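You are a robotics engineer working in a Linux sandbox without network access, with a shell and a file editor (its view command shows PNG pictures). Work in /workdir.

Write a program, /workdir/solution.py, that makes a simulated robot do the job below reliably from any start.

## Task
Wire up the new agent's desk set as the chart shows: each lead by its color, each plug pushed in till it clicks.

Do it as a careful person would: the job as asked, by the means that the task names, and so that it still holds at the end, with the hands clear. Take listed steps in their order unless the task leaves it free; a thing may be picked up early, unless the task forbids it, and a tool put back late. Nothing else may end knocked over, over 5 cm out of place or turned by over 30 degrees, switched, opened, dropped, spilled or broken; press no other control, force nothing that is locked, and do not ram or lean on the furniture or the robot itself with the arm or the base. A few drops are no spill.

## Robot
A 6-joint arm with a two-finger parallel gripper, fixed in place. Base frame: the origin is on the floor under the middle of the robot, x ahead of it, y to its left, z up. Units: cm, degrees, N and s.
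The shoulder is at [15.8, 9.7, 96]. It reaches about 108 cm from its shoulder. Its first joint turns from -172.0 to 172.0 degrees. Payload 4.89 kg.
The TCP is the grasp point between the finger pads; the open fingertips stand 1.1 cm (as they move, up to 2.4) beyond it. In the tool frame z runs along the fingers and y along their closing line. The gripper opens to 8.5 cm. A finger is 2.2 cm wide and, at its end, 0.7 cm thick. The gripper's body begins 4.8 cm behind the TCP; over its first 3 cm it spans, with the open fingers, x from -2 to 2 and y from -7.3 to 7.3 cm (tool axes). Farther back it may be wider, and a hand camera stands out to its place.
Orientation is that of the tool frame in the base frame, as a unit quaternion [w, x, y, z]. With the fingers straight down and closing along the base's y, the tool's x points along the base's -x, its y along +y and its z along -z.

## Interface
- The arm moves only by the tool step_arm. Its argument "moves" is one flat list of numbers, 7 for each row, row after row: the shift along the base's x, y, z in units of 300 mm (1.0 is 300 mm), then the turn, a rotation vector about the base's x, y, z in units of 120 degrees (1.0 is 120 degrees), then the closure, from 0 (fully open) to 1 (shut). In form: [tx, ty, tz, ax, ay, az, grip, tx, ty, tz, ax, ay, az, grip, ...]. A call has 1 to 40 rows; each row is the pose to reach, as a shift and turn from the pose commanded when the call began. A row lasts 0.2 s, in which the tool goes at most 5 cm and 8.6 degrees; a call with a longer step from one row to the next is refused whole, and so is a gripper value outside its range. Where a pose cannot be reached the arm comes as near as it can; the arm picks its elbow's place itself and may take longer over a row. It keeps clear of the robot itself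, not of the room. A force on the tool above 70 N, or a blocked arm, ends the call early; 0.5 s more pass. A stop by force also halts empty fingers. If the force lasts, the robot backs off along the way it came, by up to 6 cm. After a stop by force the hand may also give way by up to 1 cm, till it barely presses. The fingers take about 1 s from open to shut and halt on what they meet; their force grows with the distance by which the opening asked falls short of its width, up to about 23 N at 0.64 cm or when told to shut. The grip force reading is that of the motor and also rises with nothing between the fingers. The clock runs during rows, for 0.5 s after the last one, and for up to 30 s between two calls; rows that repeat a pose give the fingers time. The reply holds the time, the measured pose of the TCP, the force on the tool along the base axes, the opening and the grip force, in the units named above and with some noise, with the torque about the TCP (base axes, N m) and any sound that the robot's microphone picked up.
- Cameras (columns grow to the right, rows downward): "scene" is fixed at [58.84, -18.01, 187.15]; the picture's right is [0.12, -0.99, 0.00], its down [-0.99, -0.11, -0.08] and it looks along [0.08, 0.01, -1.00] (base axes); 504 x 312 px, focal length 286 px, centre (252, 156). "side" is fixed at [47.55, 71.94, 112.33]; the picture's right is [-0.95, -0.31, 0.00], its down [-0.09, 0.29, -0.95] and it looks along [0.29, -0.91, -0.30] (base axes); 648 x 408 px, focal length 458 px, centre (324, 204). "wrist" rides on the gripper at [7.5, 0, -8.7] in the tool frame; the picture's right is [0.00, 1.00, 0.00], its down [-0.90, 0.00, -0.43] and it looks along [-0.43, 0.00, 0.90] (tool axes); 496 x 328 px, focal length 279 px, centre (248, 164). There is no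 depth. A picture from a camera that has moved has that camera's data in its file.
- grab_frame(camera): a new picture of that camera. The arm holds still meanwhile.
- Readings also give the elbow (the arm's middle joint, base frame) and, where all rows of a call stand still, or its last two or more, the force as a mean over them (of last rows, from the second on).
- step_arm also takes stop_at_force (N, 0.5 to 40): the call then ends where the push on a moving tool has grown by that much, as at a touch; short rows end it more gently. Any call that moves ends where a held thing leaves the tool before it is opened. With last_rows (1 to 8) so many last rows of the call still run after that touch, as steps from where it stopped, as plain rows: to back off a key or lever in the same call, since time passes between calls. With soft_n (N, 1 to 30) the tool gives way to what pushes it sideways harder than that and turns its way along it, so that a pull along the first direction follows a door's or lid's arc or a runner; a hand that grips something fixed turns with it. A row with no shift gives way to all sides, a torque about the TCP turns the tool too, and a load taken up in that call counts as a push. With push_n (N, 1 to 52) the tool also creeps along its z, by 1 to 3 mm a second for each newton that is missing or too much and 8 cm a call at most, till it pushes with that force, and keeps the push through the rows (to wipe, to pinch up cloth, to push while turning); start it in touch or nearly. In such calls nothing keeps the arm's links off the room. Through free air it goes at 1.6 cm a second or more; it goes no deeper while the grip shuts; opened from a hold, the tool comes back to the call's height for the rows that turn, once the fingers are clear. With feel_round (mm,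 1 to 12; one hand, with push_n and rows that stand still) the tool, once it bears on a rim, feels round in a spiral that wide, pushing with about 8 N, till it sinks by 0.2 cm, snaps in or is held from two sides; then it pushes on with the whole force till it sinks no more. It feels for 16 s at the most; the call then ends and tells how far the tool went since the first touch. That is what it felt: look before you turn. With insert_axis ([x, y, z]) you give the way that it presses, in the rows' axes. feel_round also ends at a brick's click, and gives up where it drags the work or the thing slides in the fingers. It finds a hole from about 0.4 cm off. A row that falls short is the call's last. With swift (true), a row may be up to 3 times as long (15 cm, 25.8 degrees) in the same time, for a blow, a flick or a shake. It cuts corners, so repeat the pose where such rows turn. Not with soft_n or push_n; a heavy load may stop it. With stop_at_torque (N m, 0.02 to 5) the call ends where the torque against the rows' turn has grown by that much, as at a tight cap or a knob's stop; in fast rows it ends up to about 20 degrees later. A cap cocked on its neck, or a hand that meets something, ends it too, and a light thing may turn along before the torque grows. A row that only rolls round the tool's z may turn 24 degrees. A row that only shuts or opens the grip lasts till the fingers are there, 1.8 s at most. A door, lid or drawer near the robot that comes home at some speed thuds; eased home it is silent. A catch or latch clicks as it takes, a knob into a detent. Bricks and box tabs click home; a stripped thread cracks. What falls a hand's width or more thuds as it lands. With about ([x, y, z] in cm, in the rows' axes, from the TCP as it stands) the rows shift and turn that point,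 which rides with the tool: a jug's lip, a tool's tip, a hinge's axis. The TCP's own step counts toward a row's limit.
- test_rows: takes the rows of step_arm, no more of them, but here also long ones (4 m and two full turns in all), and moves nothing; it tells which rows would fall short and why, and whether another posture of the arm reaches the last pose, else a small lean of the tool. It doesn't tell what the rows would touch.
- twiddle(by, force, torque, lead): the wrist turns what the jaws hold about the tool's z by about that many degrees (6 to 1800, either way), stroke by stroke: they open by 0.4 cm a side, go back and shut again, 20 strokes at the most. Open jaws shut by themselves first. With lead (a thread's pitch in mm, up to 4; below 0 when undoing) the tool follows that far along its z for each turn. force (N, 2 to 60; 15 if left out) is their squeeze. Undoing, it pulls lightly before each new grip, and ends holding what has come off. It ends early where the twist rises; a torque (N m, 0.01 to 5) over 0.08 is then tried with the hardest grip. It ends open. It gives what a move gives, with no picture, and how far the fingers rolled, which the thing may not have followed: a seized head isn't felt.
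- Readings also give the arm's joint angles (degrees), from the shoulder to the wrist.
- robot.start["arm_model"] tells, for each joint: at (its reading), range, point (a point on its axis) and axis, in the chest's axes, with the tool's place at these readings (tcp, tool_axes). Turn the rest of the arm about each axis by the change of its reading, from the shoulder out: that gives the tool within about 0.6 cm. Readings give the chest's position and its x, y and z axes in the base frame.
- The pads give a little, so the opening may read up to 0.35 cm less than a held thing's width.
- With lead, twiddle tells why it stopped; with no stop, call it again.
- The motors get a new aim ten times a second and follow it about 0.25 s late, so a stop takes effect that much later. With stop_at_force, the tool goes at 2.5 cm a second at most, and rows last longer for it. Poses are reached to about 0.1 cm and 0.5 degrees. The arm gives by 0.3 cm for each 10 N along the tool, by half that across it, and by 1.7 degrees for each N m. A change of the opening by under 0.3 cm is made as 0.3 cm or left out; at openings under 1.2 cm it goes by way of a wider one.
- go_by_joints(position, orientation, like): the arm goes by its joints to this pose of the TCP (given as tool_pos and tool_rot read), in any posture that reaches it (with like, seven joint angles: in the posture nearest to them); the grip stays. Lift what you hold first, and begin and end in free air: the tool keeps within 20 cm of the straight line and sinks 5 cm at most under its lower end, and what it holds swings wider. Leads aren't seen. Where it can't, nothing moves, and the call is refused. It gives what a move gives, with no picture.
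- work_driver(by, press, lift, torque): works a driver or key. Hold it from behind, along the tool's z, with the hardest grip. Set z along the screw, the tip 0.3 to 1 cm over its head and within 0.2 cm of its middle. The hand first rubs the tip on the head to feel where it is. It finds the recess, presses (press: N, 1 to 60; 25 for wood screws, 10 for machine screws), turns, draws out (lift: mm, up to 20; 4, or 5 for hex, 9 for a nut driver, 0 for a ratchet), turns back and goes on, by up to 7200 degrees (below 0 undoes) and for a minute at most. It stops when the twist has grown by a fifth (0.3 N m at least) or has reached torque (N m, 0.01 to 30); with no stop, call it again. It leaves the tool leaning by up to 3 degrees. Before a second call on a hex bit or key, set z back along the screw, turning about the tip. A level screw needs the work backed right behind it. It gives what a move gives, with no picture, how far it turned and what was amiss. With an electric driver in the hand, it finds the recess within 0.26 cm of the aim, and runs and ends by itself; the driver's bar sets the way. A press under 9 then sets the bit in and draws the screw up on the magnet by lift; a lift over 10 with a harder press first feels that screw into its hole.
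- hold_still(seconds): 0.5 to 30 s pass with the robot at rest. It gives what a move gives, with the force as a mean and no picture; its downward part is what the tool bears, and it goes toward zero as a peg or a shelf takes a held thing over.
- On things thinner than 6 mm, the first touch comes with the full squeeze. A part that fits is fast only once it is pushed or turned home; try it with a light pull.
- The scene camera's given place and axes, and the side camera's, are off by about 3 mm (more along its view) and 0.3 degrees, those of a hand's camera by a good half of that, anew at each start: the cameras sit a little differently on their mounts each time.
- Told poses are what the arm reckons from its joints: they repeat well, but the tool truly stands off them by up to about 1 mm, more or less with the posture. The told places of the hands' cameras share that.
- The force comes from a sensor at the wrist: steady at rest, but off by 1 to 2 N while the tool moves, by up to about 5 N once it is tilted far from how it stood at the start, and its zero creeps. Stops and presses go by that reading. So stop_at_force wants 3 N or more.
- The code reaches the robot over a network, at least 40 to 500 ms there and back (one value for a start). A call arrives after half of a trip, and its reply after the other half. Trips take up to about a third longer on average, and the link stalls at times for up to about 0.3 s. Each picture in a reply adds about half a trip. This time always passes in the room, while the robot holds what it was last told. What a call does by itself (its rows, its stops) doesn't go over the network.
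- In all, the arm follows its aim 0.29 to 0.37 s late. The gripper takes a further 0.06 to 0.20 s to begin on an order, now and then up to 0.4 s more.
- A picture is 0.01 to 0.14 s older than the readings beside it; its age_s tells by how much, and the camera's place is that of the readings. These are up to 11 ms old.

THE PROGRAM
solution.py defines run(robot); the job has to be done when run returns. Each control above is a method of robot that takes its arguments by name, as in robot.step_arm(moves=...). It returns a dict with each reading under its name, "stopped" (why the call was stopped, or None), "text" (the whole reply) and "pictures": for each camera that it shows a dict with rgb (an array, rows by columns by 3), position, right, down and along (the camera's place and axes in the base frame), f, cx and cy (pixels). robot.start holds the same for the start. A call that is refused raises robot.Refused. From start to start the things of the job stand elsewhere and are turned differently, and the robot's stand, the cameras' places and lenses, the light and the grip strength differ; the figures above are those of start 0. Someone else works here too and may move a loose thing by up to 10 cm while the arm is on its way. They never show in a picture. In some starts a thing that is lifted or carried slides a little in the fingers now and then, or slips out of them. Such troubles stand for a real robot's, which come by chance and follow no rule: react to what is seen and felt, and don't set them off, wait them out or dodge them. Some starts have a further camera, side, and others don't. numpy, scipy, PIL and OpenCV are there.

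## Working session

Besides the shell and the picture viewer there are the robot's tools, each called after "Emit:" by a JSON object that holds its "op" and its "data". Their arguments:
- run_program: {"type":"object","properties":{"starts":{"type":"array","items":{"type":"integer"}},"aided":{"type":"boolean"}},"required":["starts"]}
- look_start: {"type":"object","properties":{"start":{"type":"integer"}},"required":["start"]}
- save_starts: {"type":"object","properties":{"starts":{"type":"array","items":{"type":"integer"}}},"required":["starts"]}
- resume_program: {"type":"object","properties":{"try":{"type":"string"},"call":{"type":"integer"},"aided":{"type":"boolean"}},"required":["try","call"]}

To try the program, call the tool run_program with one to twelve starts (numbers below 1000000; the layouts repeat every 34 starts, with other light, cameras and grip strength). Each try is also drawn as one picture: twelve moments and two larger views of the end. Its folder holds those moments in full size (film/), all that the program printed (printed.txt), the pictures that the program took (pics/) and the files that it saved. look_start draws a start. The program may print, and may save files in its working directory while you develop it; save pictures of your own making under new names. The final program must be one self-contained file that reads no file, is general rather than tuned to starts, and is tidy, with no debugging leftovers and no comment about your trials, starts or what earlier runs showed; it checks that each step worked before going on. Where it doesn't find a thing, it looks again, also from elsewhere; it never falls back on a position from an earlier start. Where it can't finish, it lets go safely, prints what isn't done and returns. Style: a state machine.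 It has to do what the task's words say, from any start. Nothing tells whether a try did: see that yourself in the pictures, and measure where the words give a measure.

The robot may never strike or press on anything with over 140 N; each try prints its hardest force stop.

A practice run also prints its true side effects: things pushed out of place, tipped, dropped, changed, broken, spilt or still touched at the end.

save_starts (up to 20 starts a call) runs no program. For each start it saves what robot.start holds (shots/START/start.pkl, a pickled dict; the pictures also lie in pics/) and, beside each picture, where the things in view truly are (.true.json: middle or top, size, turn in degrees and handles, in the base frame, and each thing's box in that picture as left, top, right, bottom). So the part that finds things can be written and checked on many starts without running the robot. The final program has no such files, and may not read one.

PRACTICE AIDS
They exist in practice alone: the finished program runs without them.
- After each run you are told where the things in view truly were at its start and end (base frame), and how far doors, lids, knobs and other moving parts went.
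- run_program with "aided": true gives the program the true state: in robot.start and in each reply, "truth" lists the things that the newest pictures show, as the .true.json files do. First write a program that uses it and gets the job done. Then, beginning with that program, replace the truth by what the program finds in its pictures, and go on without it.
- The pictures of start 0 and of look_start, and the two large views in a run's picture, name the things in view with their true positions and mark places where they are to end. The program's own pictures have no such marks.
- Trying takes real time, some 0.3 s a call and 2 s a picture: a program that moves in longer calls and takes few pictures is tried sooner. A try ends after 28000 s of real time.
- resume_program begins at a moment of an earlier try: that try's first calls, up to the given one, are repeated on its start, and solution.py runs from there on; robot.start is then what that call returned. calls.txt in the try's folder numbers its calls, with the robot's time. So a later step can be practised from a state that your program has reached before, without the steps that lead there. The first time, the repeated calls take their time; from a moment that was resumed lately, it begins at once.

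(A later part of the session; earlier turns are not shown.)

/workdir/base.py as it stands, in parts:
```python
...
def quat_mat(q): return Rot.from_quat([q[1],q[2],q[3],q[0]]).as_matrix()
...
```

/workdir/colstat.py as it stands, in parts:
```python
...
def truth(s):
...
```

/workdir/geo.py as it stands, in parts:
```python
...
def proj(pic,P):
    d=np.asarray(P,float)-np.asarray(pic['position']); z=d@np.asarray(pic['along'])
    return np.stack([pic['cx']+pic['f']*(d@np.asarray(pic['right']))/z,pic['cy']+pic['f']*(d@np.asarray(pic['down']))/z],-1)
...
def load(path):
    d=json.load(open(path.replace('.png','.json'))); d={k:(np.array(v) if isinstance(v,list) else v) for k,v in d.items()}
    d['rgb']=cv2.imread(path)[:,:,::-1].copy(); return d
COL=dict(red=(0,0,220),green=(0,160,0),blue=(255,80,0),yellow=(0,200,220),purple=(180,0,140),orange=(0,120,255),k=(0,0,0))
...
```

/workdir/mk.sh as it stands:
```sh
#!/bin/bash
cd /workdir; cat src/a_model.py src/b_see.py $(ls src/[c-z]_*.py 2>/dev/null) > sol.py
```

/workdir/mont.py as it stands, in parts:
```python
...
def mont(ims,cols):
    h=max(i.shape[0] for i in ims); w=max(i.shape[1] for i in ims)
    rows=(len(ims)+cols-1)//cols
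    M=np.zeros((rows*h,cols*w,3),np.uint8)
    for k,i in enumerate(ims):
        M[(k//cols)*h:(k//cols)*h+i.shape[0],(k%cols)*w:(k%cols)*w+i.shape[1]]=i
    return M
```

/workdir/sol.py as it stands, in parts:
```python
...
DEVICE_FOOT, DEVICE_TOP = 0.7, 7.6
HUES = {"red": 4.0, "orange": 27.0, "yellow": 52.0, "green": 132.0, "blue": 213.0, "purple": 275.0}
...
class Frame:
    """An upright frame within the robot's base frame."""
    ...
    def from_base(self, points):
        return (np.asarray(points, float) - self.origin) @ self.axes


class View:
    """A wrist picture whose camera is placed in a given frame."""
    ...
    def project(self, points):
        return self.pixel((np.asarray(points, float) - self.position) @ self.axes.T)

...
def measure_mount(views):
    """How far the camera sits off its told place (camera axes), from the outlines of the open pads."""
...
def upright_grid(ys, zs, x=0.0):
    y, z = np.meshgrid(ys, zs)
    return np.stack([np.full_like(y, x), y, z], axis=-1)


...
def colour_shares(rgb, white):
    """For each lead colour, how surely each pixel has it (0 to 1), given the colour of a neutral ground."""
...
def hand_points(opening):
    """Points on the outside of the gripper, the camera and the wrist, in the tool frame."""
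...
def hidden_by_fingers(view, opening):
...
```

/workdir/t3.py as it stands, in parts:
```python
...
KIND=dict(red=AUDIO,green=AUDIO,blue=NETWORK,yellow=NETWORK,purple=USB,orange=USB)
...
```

View /workdir/start0/pics/000_scene.png

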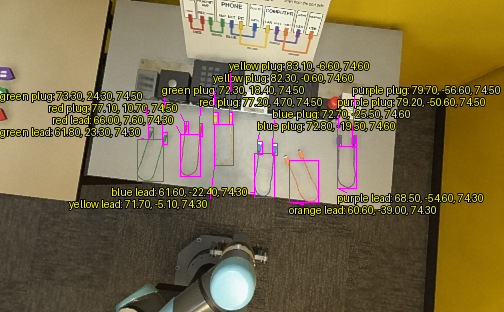

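```bash
cd /workdir && ls runs runs/006_start1 runs/004_start0 && cat mont.py && python -c "
import pickle,cv2,numpy as np
from mont import mont
L=pickle.load(open('runs/006_start1/log.pkl','rb'))
ims=[l['pic']['rgb'][::-1,::-1,::-1].copy() for l in L[:6]]
cv2.imwrite('v/a.png',mont(ims,3))
"; nproc
```

```text
runs:
003_start0
004_start0
005_start0
006_start1
006_start15
006_start20
006_start24
006_start31
006_start8

runs/004_start0:
calls.txt
film
film.png
log.pkl
pics
printed.txt
solution.py

runs/006_start1:
calls.txt
film
film.png
log.pkl
pics
printed.txt
solution.py
import cv2,numpy as np,sys
def mont(ims,cols):
    h=max(i.shape[0] for i in ims); w=max(i.shape[1] for i in ims)
    rows=(len(ims)+cols-1)//cols
    M=np.zeros((rows*h,cols*w,3),np.uint8)
    for k,i in enumerate(ims):
        M[(k//cols)*h:(k//cols)*h+i.shape[0],(k%cols)*w:(k%cols)*w+i.shape[1]]=i
    return M
2
```

View /workdir/v/a.png

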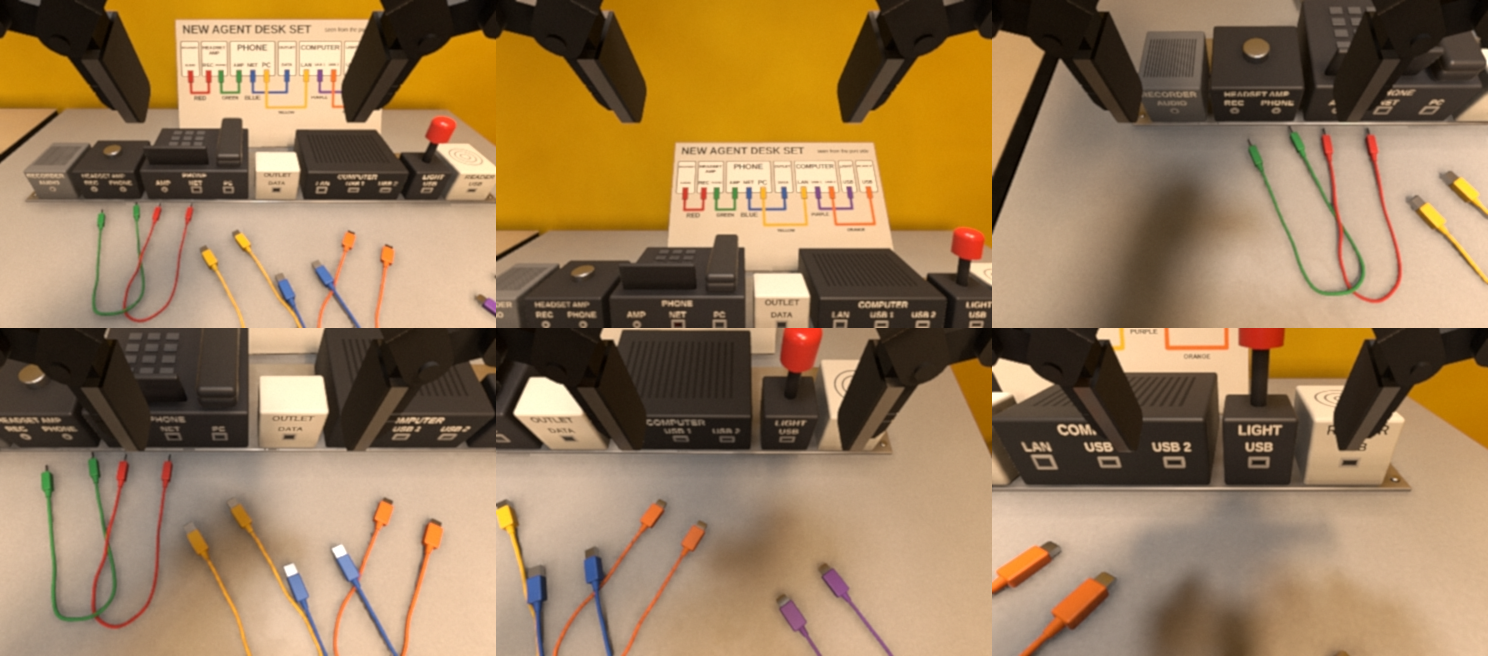

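```bash
cd /workdir && ./mk.sh && cat > t4.py <<'E'
from sol import *
from geo import pickle,mont,COL
O={1:(76.6,-25.53),8:(71.6,-35.53),15:(76.6,-30.53),20:(71.6,-35.53),24:(81.6,-15.53),31:(76.6,-25.53)}
ims=[]
for s,o in O.items():
    L=[l['pic'] for l in pickle.load(open(f'runs/006_start{s}/log.pkl','rb'))]
    m=measure_mount([View(p) for p in L[:2]]); D=Frame(o+(74.03,),0)
    view=View(L[1],m,D)
    rgb = view.rgb[::-1, ::-1]
    on_set = view.project(upright_grid(np.array([46.0, -41.0]), np.array([DEVICE_TOP])))
    light = cv2.GaussianBlur(rgb[..., 2], (0, 0), 1.0)
    light[int(np.clip(len(rgb) - on_set[..., 1].max(), 0, len(rgb))):] = 0
    paper = (light > 0.6 * np.percentile(light, 97)).astype(np.uint8)
    count, parts, sizes, _ = cv2.connectedComponentsWithStats(cv2.morphologyEx(paper, cv2.MORPH_CLOSE, np.ones((5, 5))))
    sheet = parts == 1 + np.argmax(sizes[1:, cv2.CC_STAT_AREA])
    white = np.median(rgb[sheet & (paper > 0)], axis=0).astype(np.float32)
    sheet = cv2.erode(ndimage.binary_fill_holes(sheet).astype(np.uint8), np.ones((5, 5))) > 0
    lab=np.full_like(rgb,255); lab[~sheet]=150
    for c,sh in colour_shares(rgb,white).items(): lab[(sh>.5)&sheet]=COL[c]
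    r,c=np.nonzero(sheet); sl=np.s_[max(r.min()-5,0):r.max()+5,max(c.min()-5,0):c.max()+5]
    ims+=[cv2.resize(rgb[sl][...,::-1],None,fx=1.6,fy=1.6),cv2.resize(lab[sl],None,fx=1.6,fy=1.6,interpolation=0)]
cv2.imwrite('v/a.png',mont(ims,2))
E
python t4.py
```

```text
(no output)
```

View /workdir/v/a.png

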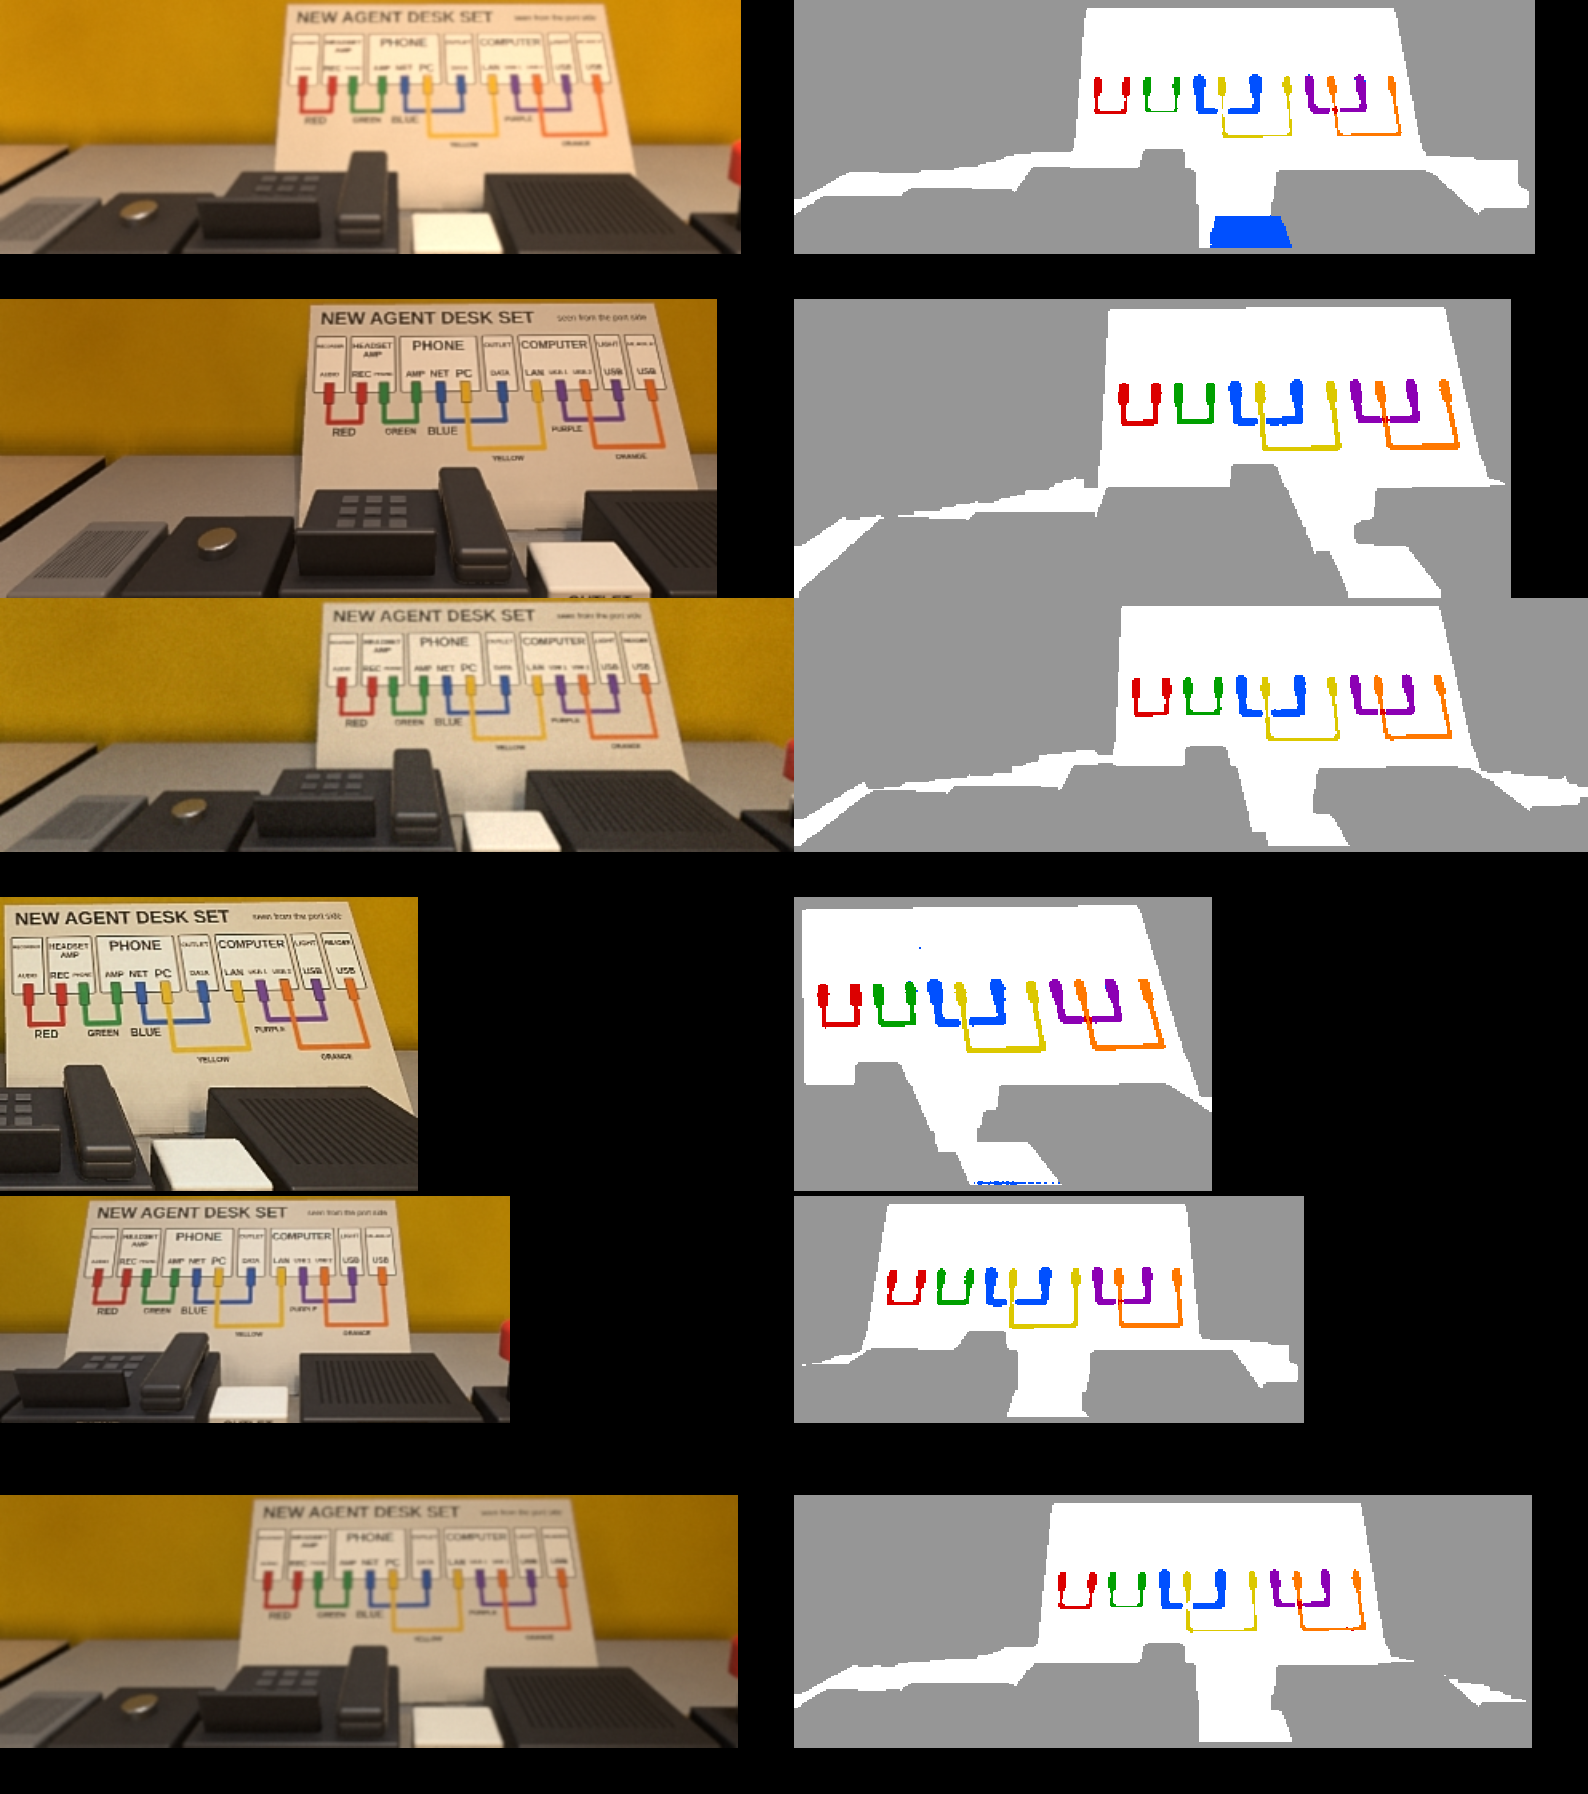

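```bash
cd /workdir && cat > t5.py <<'E'
from sol import *
from geo import pickle,mont,COL,Plot
from t3 import KIND
O={1:(76.6,-25.53),8:(71.6,-35.53),15:(76.6,-30.53),20:(71.6,-35.53),24:(81.6,-15.53),31:(76.6,-25.53)}
from colstat import truth
ims=[]
for s,o in O.items():
    L=[l['pic'] for l in pickle.load(open(f'runs/006_start{s}/log.pkl','rb'))]
    m=measure_mount([View(p) for p in L[:2]]); D=Frame(o+(74.03,),0); tr=truth(s)
    row={}
    for p in L[2:]:
        v=View(p,m,D); hid=hidden_by_fingers(v,8.5)
        for k,c,y in tr:
            c=D.from_base(c); c[2]=1.0
            u,w=v.project(c)
            if not(15<u<480 and 15<w<312) or hid[int(w),int(u)]: continue
            sc=v.focal/np.linalg.norm(c-v.position)
            M=np.array([[sc/10,0,u-sc*3.2],[0,sc/10,w-sc*3.2]])
            im=cv2.warpAffine(v.rgb,M,(64,64),flags=cv2.WARP_INVERSE_MAP|1)
            row.setdefault(k,[]).append((v.rgb[int(w),int(u)].astype(int).sum()/max(np.median(im.sum(-1)),1),im[::-1,::-1,::-1],v.rgb[int(w),int(u)],np.median(im,(0,1)).astype(int)))
    for k in HUES:
        r=sorted(row.get(k,[]),key=lambda a:a[0])
        ims+=[r[0][1],r[len(r)//2][1],r[-1][1]]
        if k in('orange','yellow','blue'): print(s,k,r[0][2:],r[-1][2:])
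cv2.imwrite('v/a.png',cv2.resize(mont(ims,18),None,fx=1.3,fy=1.3))
E
python t5.py | sed 's/array//g; s/, dtype=uint8//g'
```

```text
1 orange (([255, 136,  28]), ([239, 185, 153])) (([210, 107,  54]), ([149, 126, 111]))
1 yellow (([173, 112,  19]), ([141, 113,  90])) (([248, 163,   6]), ([159, 131,  83]))
1 blue (([ 61,  90, 151]), ([149, 128, 125])) (([135, 155, 203]), ([207, 175, 157]))
8 orange (([130,  52,   8]), ([114,  83,  66])) (([199,  83,  27]), ([138,  96,  70]))
8 yellow (([146,  96,   8]), ([106,  93,  76])) (([227, 162,  42]), ([143, 121, 102]))
8 blue (([ 47,  68, 100]), ([130, 108,  92])) (([ 49,  73, 133]), ([23, 26, 38]))
15 orange (([255, 136,  39]), ([193, 164, 146])) (([230, 122,  51]), ([154, 123, 115]))
15 yellow (([233, 164,  13]), ([174, 153, 107])) (([221, 176,  41]), ([138, 129,  90]))
15 blue (([ 56,  83, 118]), ([154, 130, 107])) (([ 62, 102, 180]), ([128, 119, 142]))
20 orange (([184, 166, 143]), ([185, 165, 143])) (([199, 181, 158]), ([195, 174, 152]))
20 yellow (([160, 122,  15]), ([114, 111, 105])) (([246, 215,  83]), ([182, 170, 146]))
20 blue (([ 66,  90, 122]), ([149, 130, 106])) (([ 84, 121, 187]), ([172, 160, 158]))
24 orange (([235, 122,  43]), ([165, 148, 141])) (([222, 110,  27]), ([140, 117, 108]))
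24 yellow (([213, 168,  28]), ([148, 141, 133])) (([229, 183,  59]), ([156, 146, 133]))
24 blue (([ 44,  66, 115]), ([108,  99,  96])) (([ 63, 105, 183]), ([145, 139, 150]))
31 orange (([197,  96,  30]), ([146, 126, 122])) (([184,  96,  47]), ([128, 118, 113]))
31 yellow (([242, 187,  28]), ([164, 153, 135])) (([234, 184,  44]), ([148, 140, 131]))
31 blue (([ 64,  84, 115]), ([152, 134, 118])) (([ 64,  99, 164]), ([154, 133, 145]))
```

View /workdir/v/a.png

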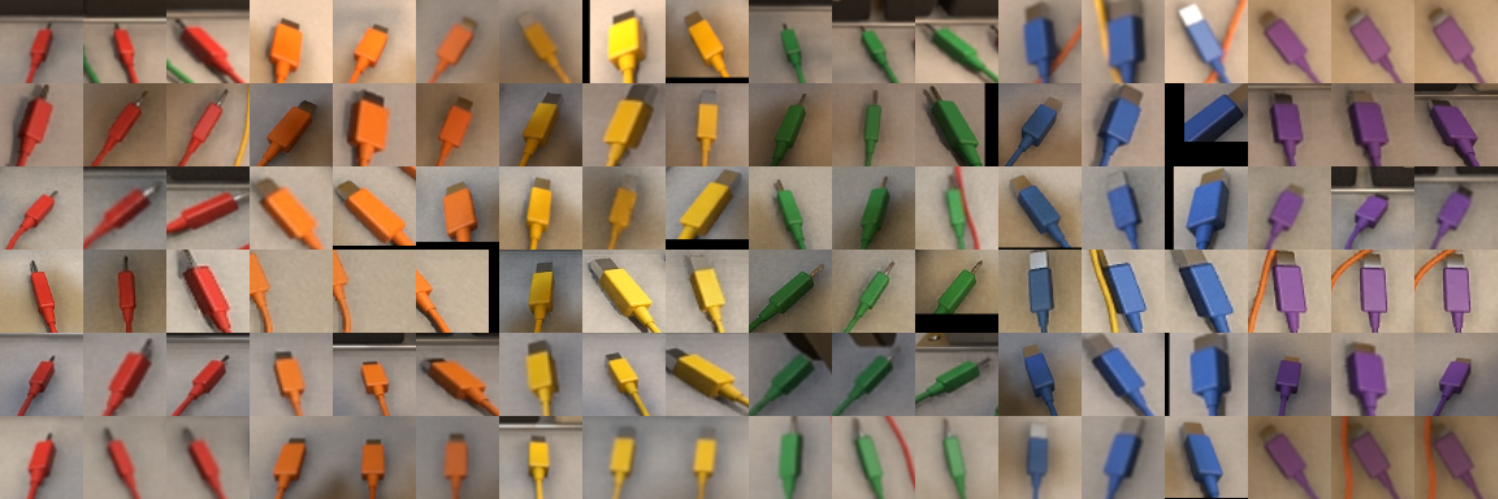

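```bash
cd /workdir && python -c "
import pickle,cv2,numpy as np
from mont import mont
L=[l for l in pickle.load(open('runs/003_start0/log.pkl','rb')) if l['cam']=='wrist']
print([l['tag'] for l in L])
ims=[l['pic']['rgb'][::-1,::-1,::-1].copy() for l in L[-9:]]
cv2.imwrite('v/a.png',mont(ims,3))
"; sed -n '/^def run/,$p' runs/005_start0/solution.py; head -c 1500 runs/005_start0/printed.txt
```

```text
['high', 'high', 'high', 'port', 'port', 'port', 'port', 'port', 'port', 'port', 'port', 'port', 'port', 'plug', 'plug', 'plug', 'plug']
def run(robot):
    a=Arm(robot)
    P=15
    r=robot.test_rows(moves=[1.0,-1.0,-1.0,0,0,0,0, 1.6,-1.8,-1.0,0,0,0,0]); print(r)
    r=robot.test_rows(moves=[1.0,0,-1.0,0,0,0,0]); print(r)
    a.move([72,-13,84],hand(0,P),grip=G(3.2))
    def do(C,yaw,port,tip,h):
        u=np.array([np.cos(np.radians(yaw)),np.sin(np.radians(yaw)),0])
        T=np.array([C[0],C[1],76.72])-0.72*u
        a.move(T+[0,0,5],hand(yaw,P),grip=G(3.2),hold=1)
        a.move(T,hand(yaw,P),hold=1)
        a.move(grip=1,hold=3); say(a,'shut')
        dz=a.p[2]-(74+h/2)
        a.move(T+[0,0,4],hand(yaw,P),hold=1)
        Q=np.array([86.63-tip-1.3-0.72,port,77.3+dz])
        a.move(Q+[-3,0,1],hand(0,P),step=2.5); a.move(Q+[-0.6,0,0],hand(0,P),hold=1)
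        for dy,dzz in [(0,0),(0.15,0),(0.25,0),(0.35,0),(-0.25,0),(0,0.15),(0,0.25),(0,0.35),(0,-0.25),(0,-0.35),(.2,.2)]:
            o=np.array([0,dy,dzz])
            a.move(Q+o+[-0.6,0,0],hand(0,P),hold=1); p0=a.p-Q
            a.move(a.cp+[1.0,0,0],step=0.2,sync=False,hold=3); print(np.round(p0,2),'->',np.round(a.p-Q,2),a.rep['mean force'],a.rep['torque'],a.rep.get('heard'))
            a.move(a.cp-[1.0,0,0],step=0.3,sync=False)
        a.shot(tag='front')
        a.move(Q+[-0.3,0.35,0.2],hand(0,P),hold=1)
        a.take(robot.step_arm(moves=[0,0,0,0,0,0,1]*3,push_n=19,feel_round=6,insert_axis=[1,0,0])); print(a.rep['text'],a.p-Q)
        a.shot(tag='in')
        a.move(grip=G(2.8),hold=3); say(a,'open')
        a.move(a.p+[-1.5,0,5]); a.shot(tag='after')
    do((72.6,-19.5),0,-0.58,1.4,1.3)
    do((79.2,-50.6),5,-30.1,1.0,1.0)
    do((72.05,18.44),-10,5.42,1.5,1.1)
    # cord tests: land on the red cord, then pinch it
    a.move([65,10.7,82],hand(0,P),grip=G(1.0)); a.move([65,10.7,77.8],hold=1); a.shot(tag='cord')
    a.move([65,10.7+0.85,77.8],hold=1)
    a.move([65,10.7+0.85,76.2],step=0.1,stop_at_force=4); say(a,'cord touch'); a.shot(tag='cord')
    a.move([65,10.7,79],grip=G(3));a.move([65,10.7,76.72],hold=1); a.move(grip=1,hold=3); say(a,'cord pinch'); a.shot(tag='cord')
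    a.move([63,10.7,80],hold=1); say(a,'cord lift'); a.shot(tag='cord'); a.shot('side'); a.move([63,10.7,77],hold=1);a.move(grip=G(3),hold=2)
    a.move([60,-15,100],hand(0,10),grip=0); a.shot(tag='end')
    a.save()
{'stopped': None, 'text': 'would fall short: row 2 (row 2: joint 3 at its end (1 is at the shoulder); short by 17.6 cm and 0.0 degrees; no clear posture reaches the last pose from here)', 'would fall short': 'row 2 (row 2: joint 3 at its end (1 is at the shoulder); short by 17.6 cm and 0.0 degrees; no clear posture reaches the last pose from here)', 'pictures': {}}
{'stopped': None, 'text': 'every row is in reach', 'every row is in reach': '', 'pictures': {}}
shut 8.7 [ 71.88 -19.5   76.76] [-0.15, 0.28, -0.82] [0.0, -0.03, -0.01] 1.47  
[-0.57 -0.01  0.05] -> [ 0.31  0.01 -0.01] [-4.32, -0.27, -1.22] [0.0, 0.03, 0.0] None
[-0.62  0.17  0.03] -> [ 0.25  0.07 -0.01] [-4.66, -1.81, -1.35] [-0.06, 0.02, -0.04] None
[-0.65  0.31  0.03] -> [-0.06  0.31  0.03] [-17.23, -1.11, 1.98] [-0.12, 0.15, -0.01] None
[-0.61  0.33 -0.03] -> [-0.05  0.29  0.05] [-14.29, -1.11, 0.92] [-0.08, 0.14, 0.02] None
[-0.64 -0.28  0.03] -> [-0.03 -0.27  0.  ] [-14.54, 1.84, 0.61] [-0.14, 0.14, -0.06] None
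[-0.65 -0.01  0.14] -> [0.27 0.03 0.06] [-3.15, -0.12, -2.62] [-0.04, 0.04, -0.02] None
[-0.61 -0.07  0.24] -> [ 0.22 -0.02  0.04] [-4.49, 3.24, -3.5] [-0.11, 0.11, 0.04] None
[-0.63 -0.06  0.4 ] -> [0.25 0.   0.14] [-5.76, 0.14, -4.5] [0.08, 0.14, 0.04] None
[-0.64 -0.08 -0.26] -> [ 0.   -0.03 -0.23] [-14.4, 1.16, 0.88] [-0.03, 0.15, -0.01] None
[-0.63  0.07 -0.36] -> [ 0.    0.02 -0.31] [-13.82, -1.31, 1.57] [-0.02, 0.13, -0.01] None
[-0.58  0.25  0.22] -> [0.23 0.11 0.17] [-5.49, -3.2, -0.81] [-0.14
```

View /workdir/v/a.png

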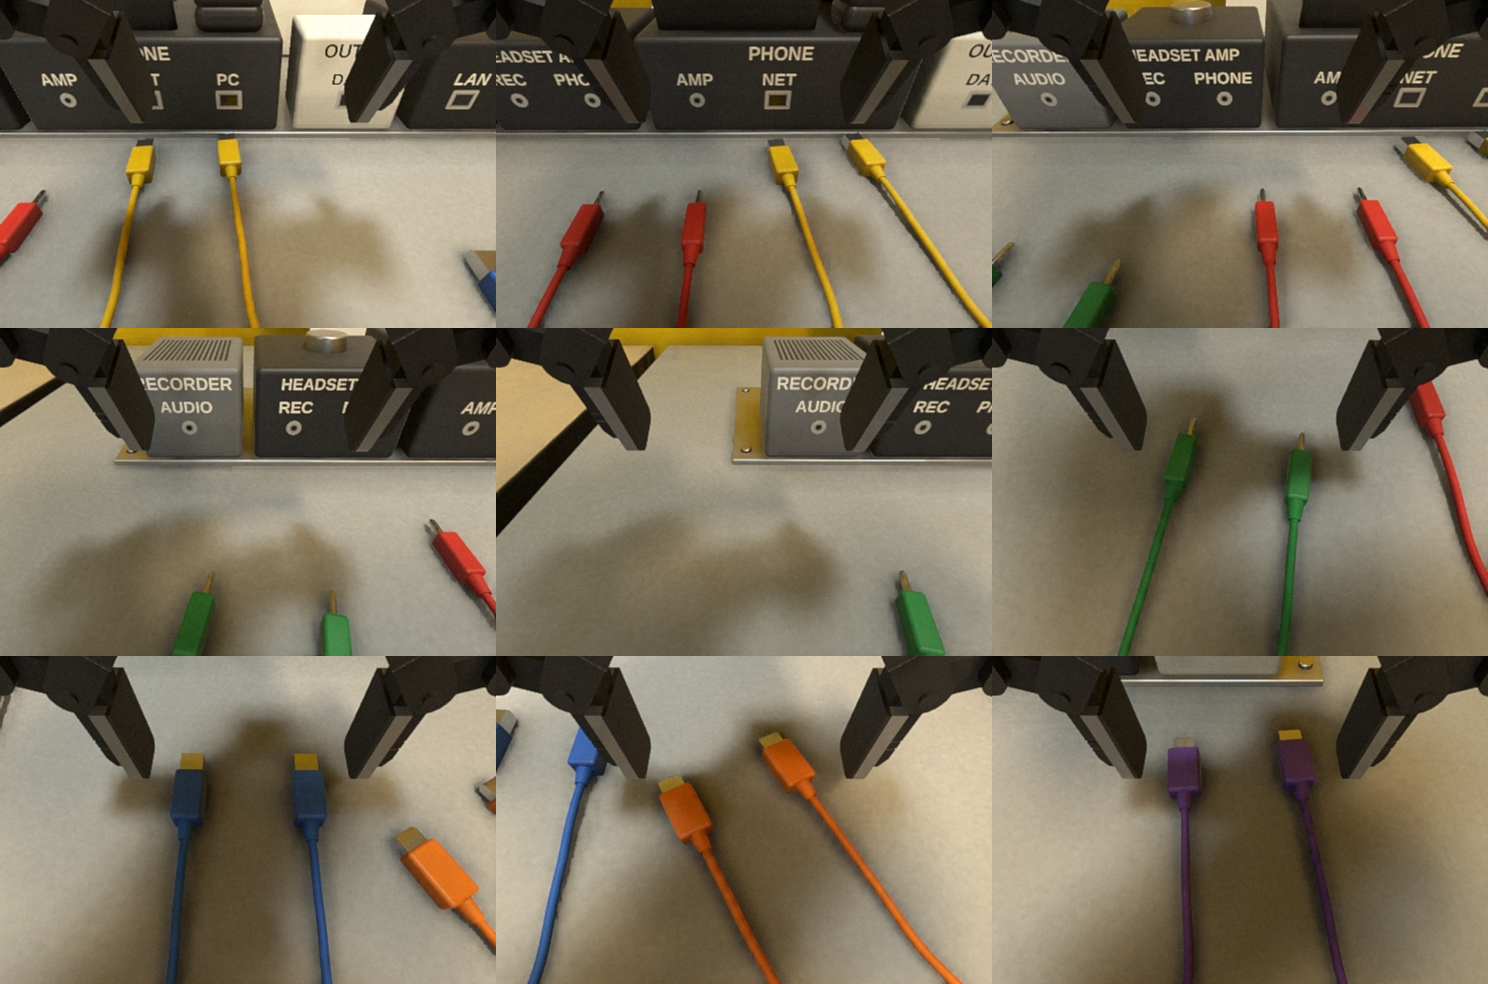

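```bash
cd /workdir && python -c "
import pickle,cv2,numpy as np
from mont import mont
L=[l for l in pickle.load(open('runs/004_start0/log.pkl','rb')) if l['cam']=='wrist']
print([l['tag'] for l in L])
ims=[cv2.resize(l['pic']['rgb'][::-1,::-1,::-1][20:260,138:358].copy(),None,fx=1.1,fy=1.1) for l in L if l['tag'] in('above','shut','lift','front','in','after')][:18]
cv2.imwrite('v/a.png',mont(ims,6))
"
```

```text
['fing', 'touch', 'above', 'at', 'shut', 'lift', 'front', 'in', 'open', 'after', 'above', 'at', 'shut', 'lift', 'front', 'in', 'open', 'after', 'above', 'at', 'shut', 'lift', 'front', 'in', 'open', 'after']
```

View /workdir/v/a.png

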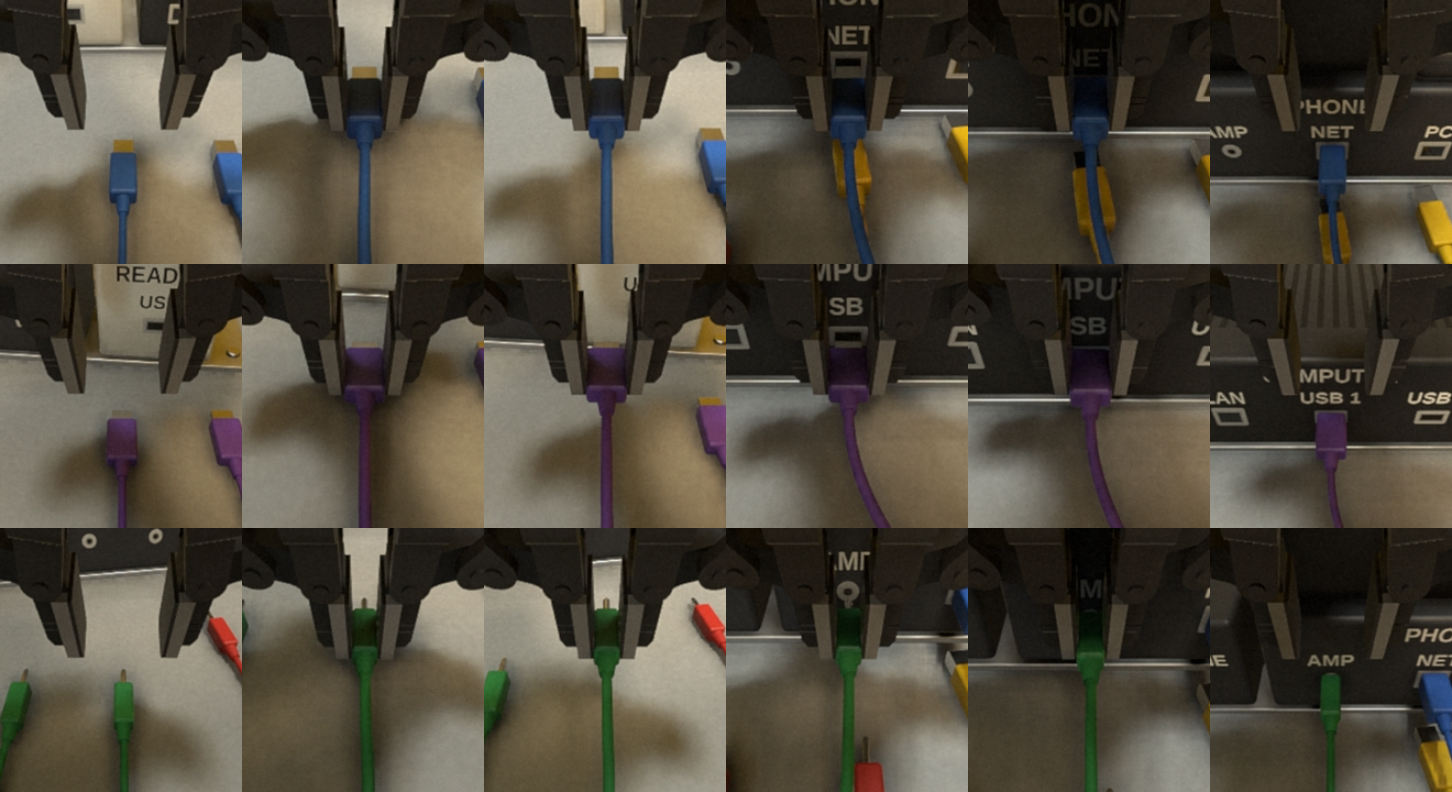

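```bash
cd /workdir && ./mk.sh && python -c "
import pickle,cv2,numpy as np
from mont import mont
from geo import *
from sol import hand_points
from base import quat_mat
ims=[]
L=[l for r in ['004','005'] for l in pickle.load(open(f'runs/{r}_start0/log.pkl','rb')) if l['cam']=='side']
print([l['tag'] for l in L])
s=pickle.load(open('shots/0/start.pkl','rb'))
L=[dict(pic=s['pictures']['side'],p=np.array(s['tool_pos']),R=quat_mat(s['tool_rot']),w=8.5)]+L[-3:]
for l in L:
    P=hand_points(l.get('w',1.3))@l['R'].T+l['p']; uv=proj(l['pic'],P); c=proj(l['pic'],l['p']-l['R'][:,2]*8)
    z=4; M=np.array([[1/z,0,c[0]-90],[0,1/z,c[1]-75]])
    im=cv2.warpAffine(l['pic']['rgb'][...,::-1].copy(),M,(720,600),flags=cv2.WARP_INVERSE_MAP|2)
    im=(255*(im/255)**.6).astype(np.uint8)
    for u in uv: cv2.circle(im,tuple(int(x) for x in (u-.5-M[:,2])*z),1,(0,255,0),-1)
    ims.append(im)
cv2.imwrite('v/a.png',mont(ims,2))
"
```

```text
['', '', '', '', '', '', '']
```

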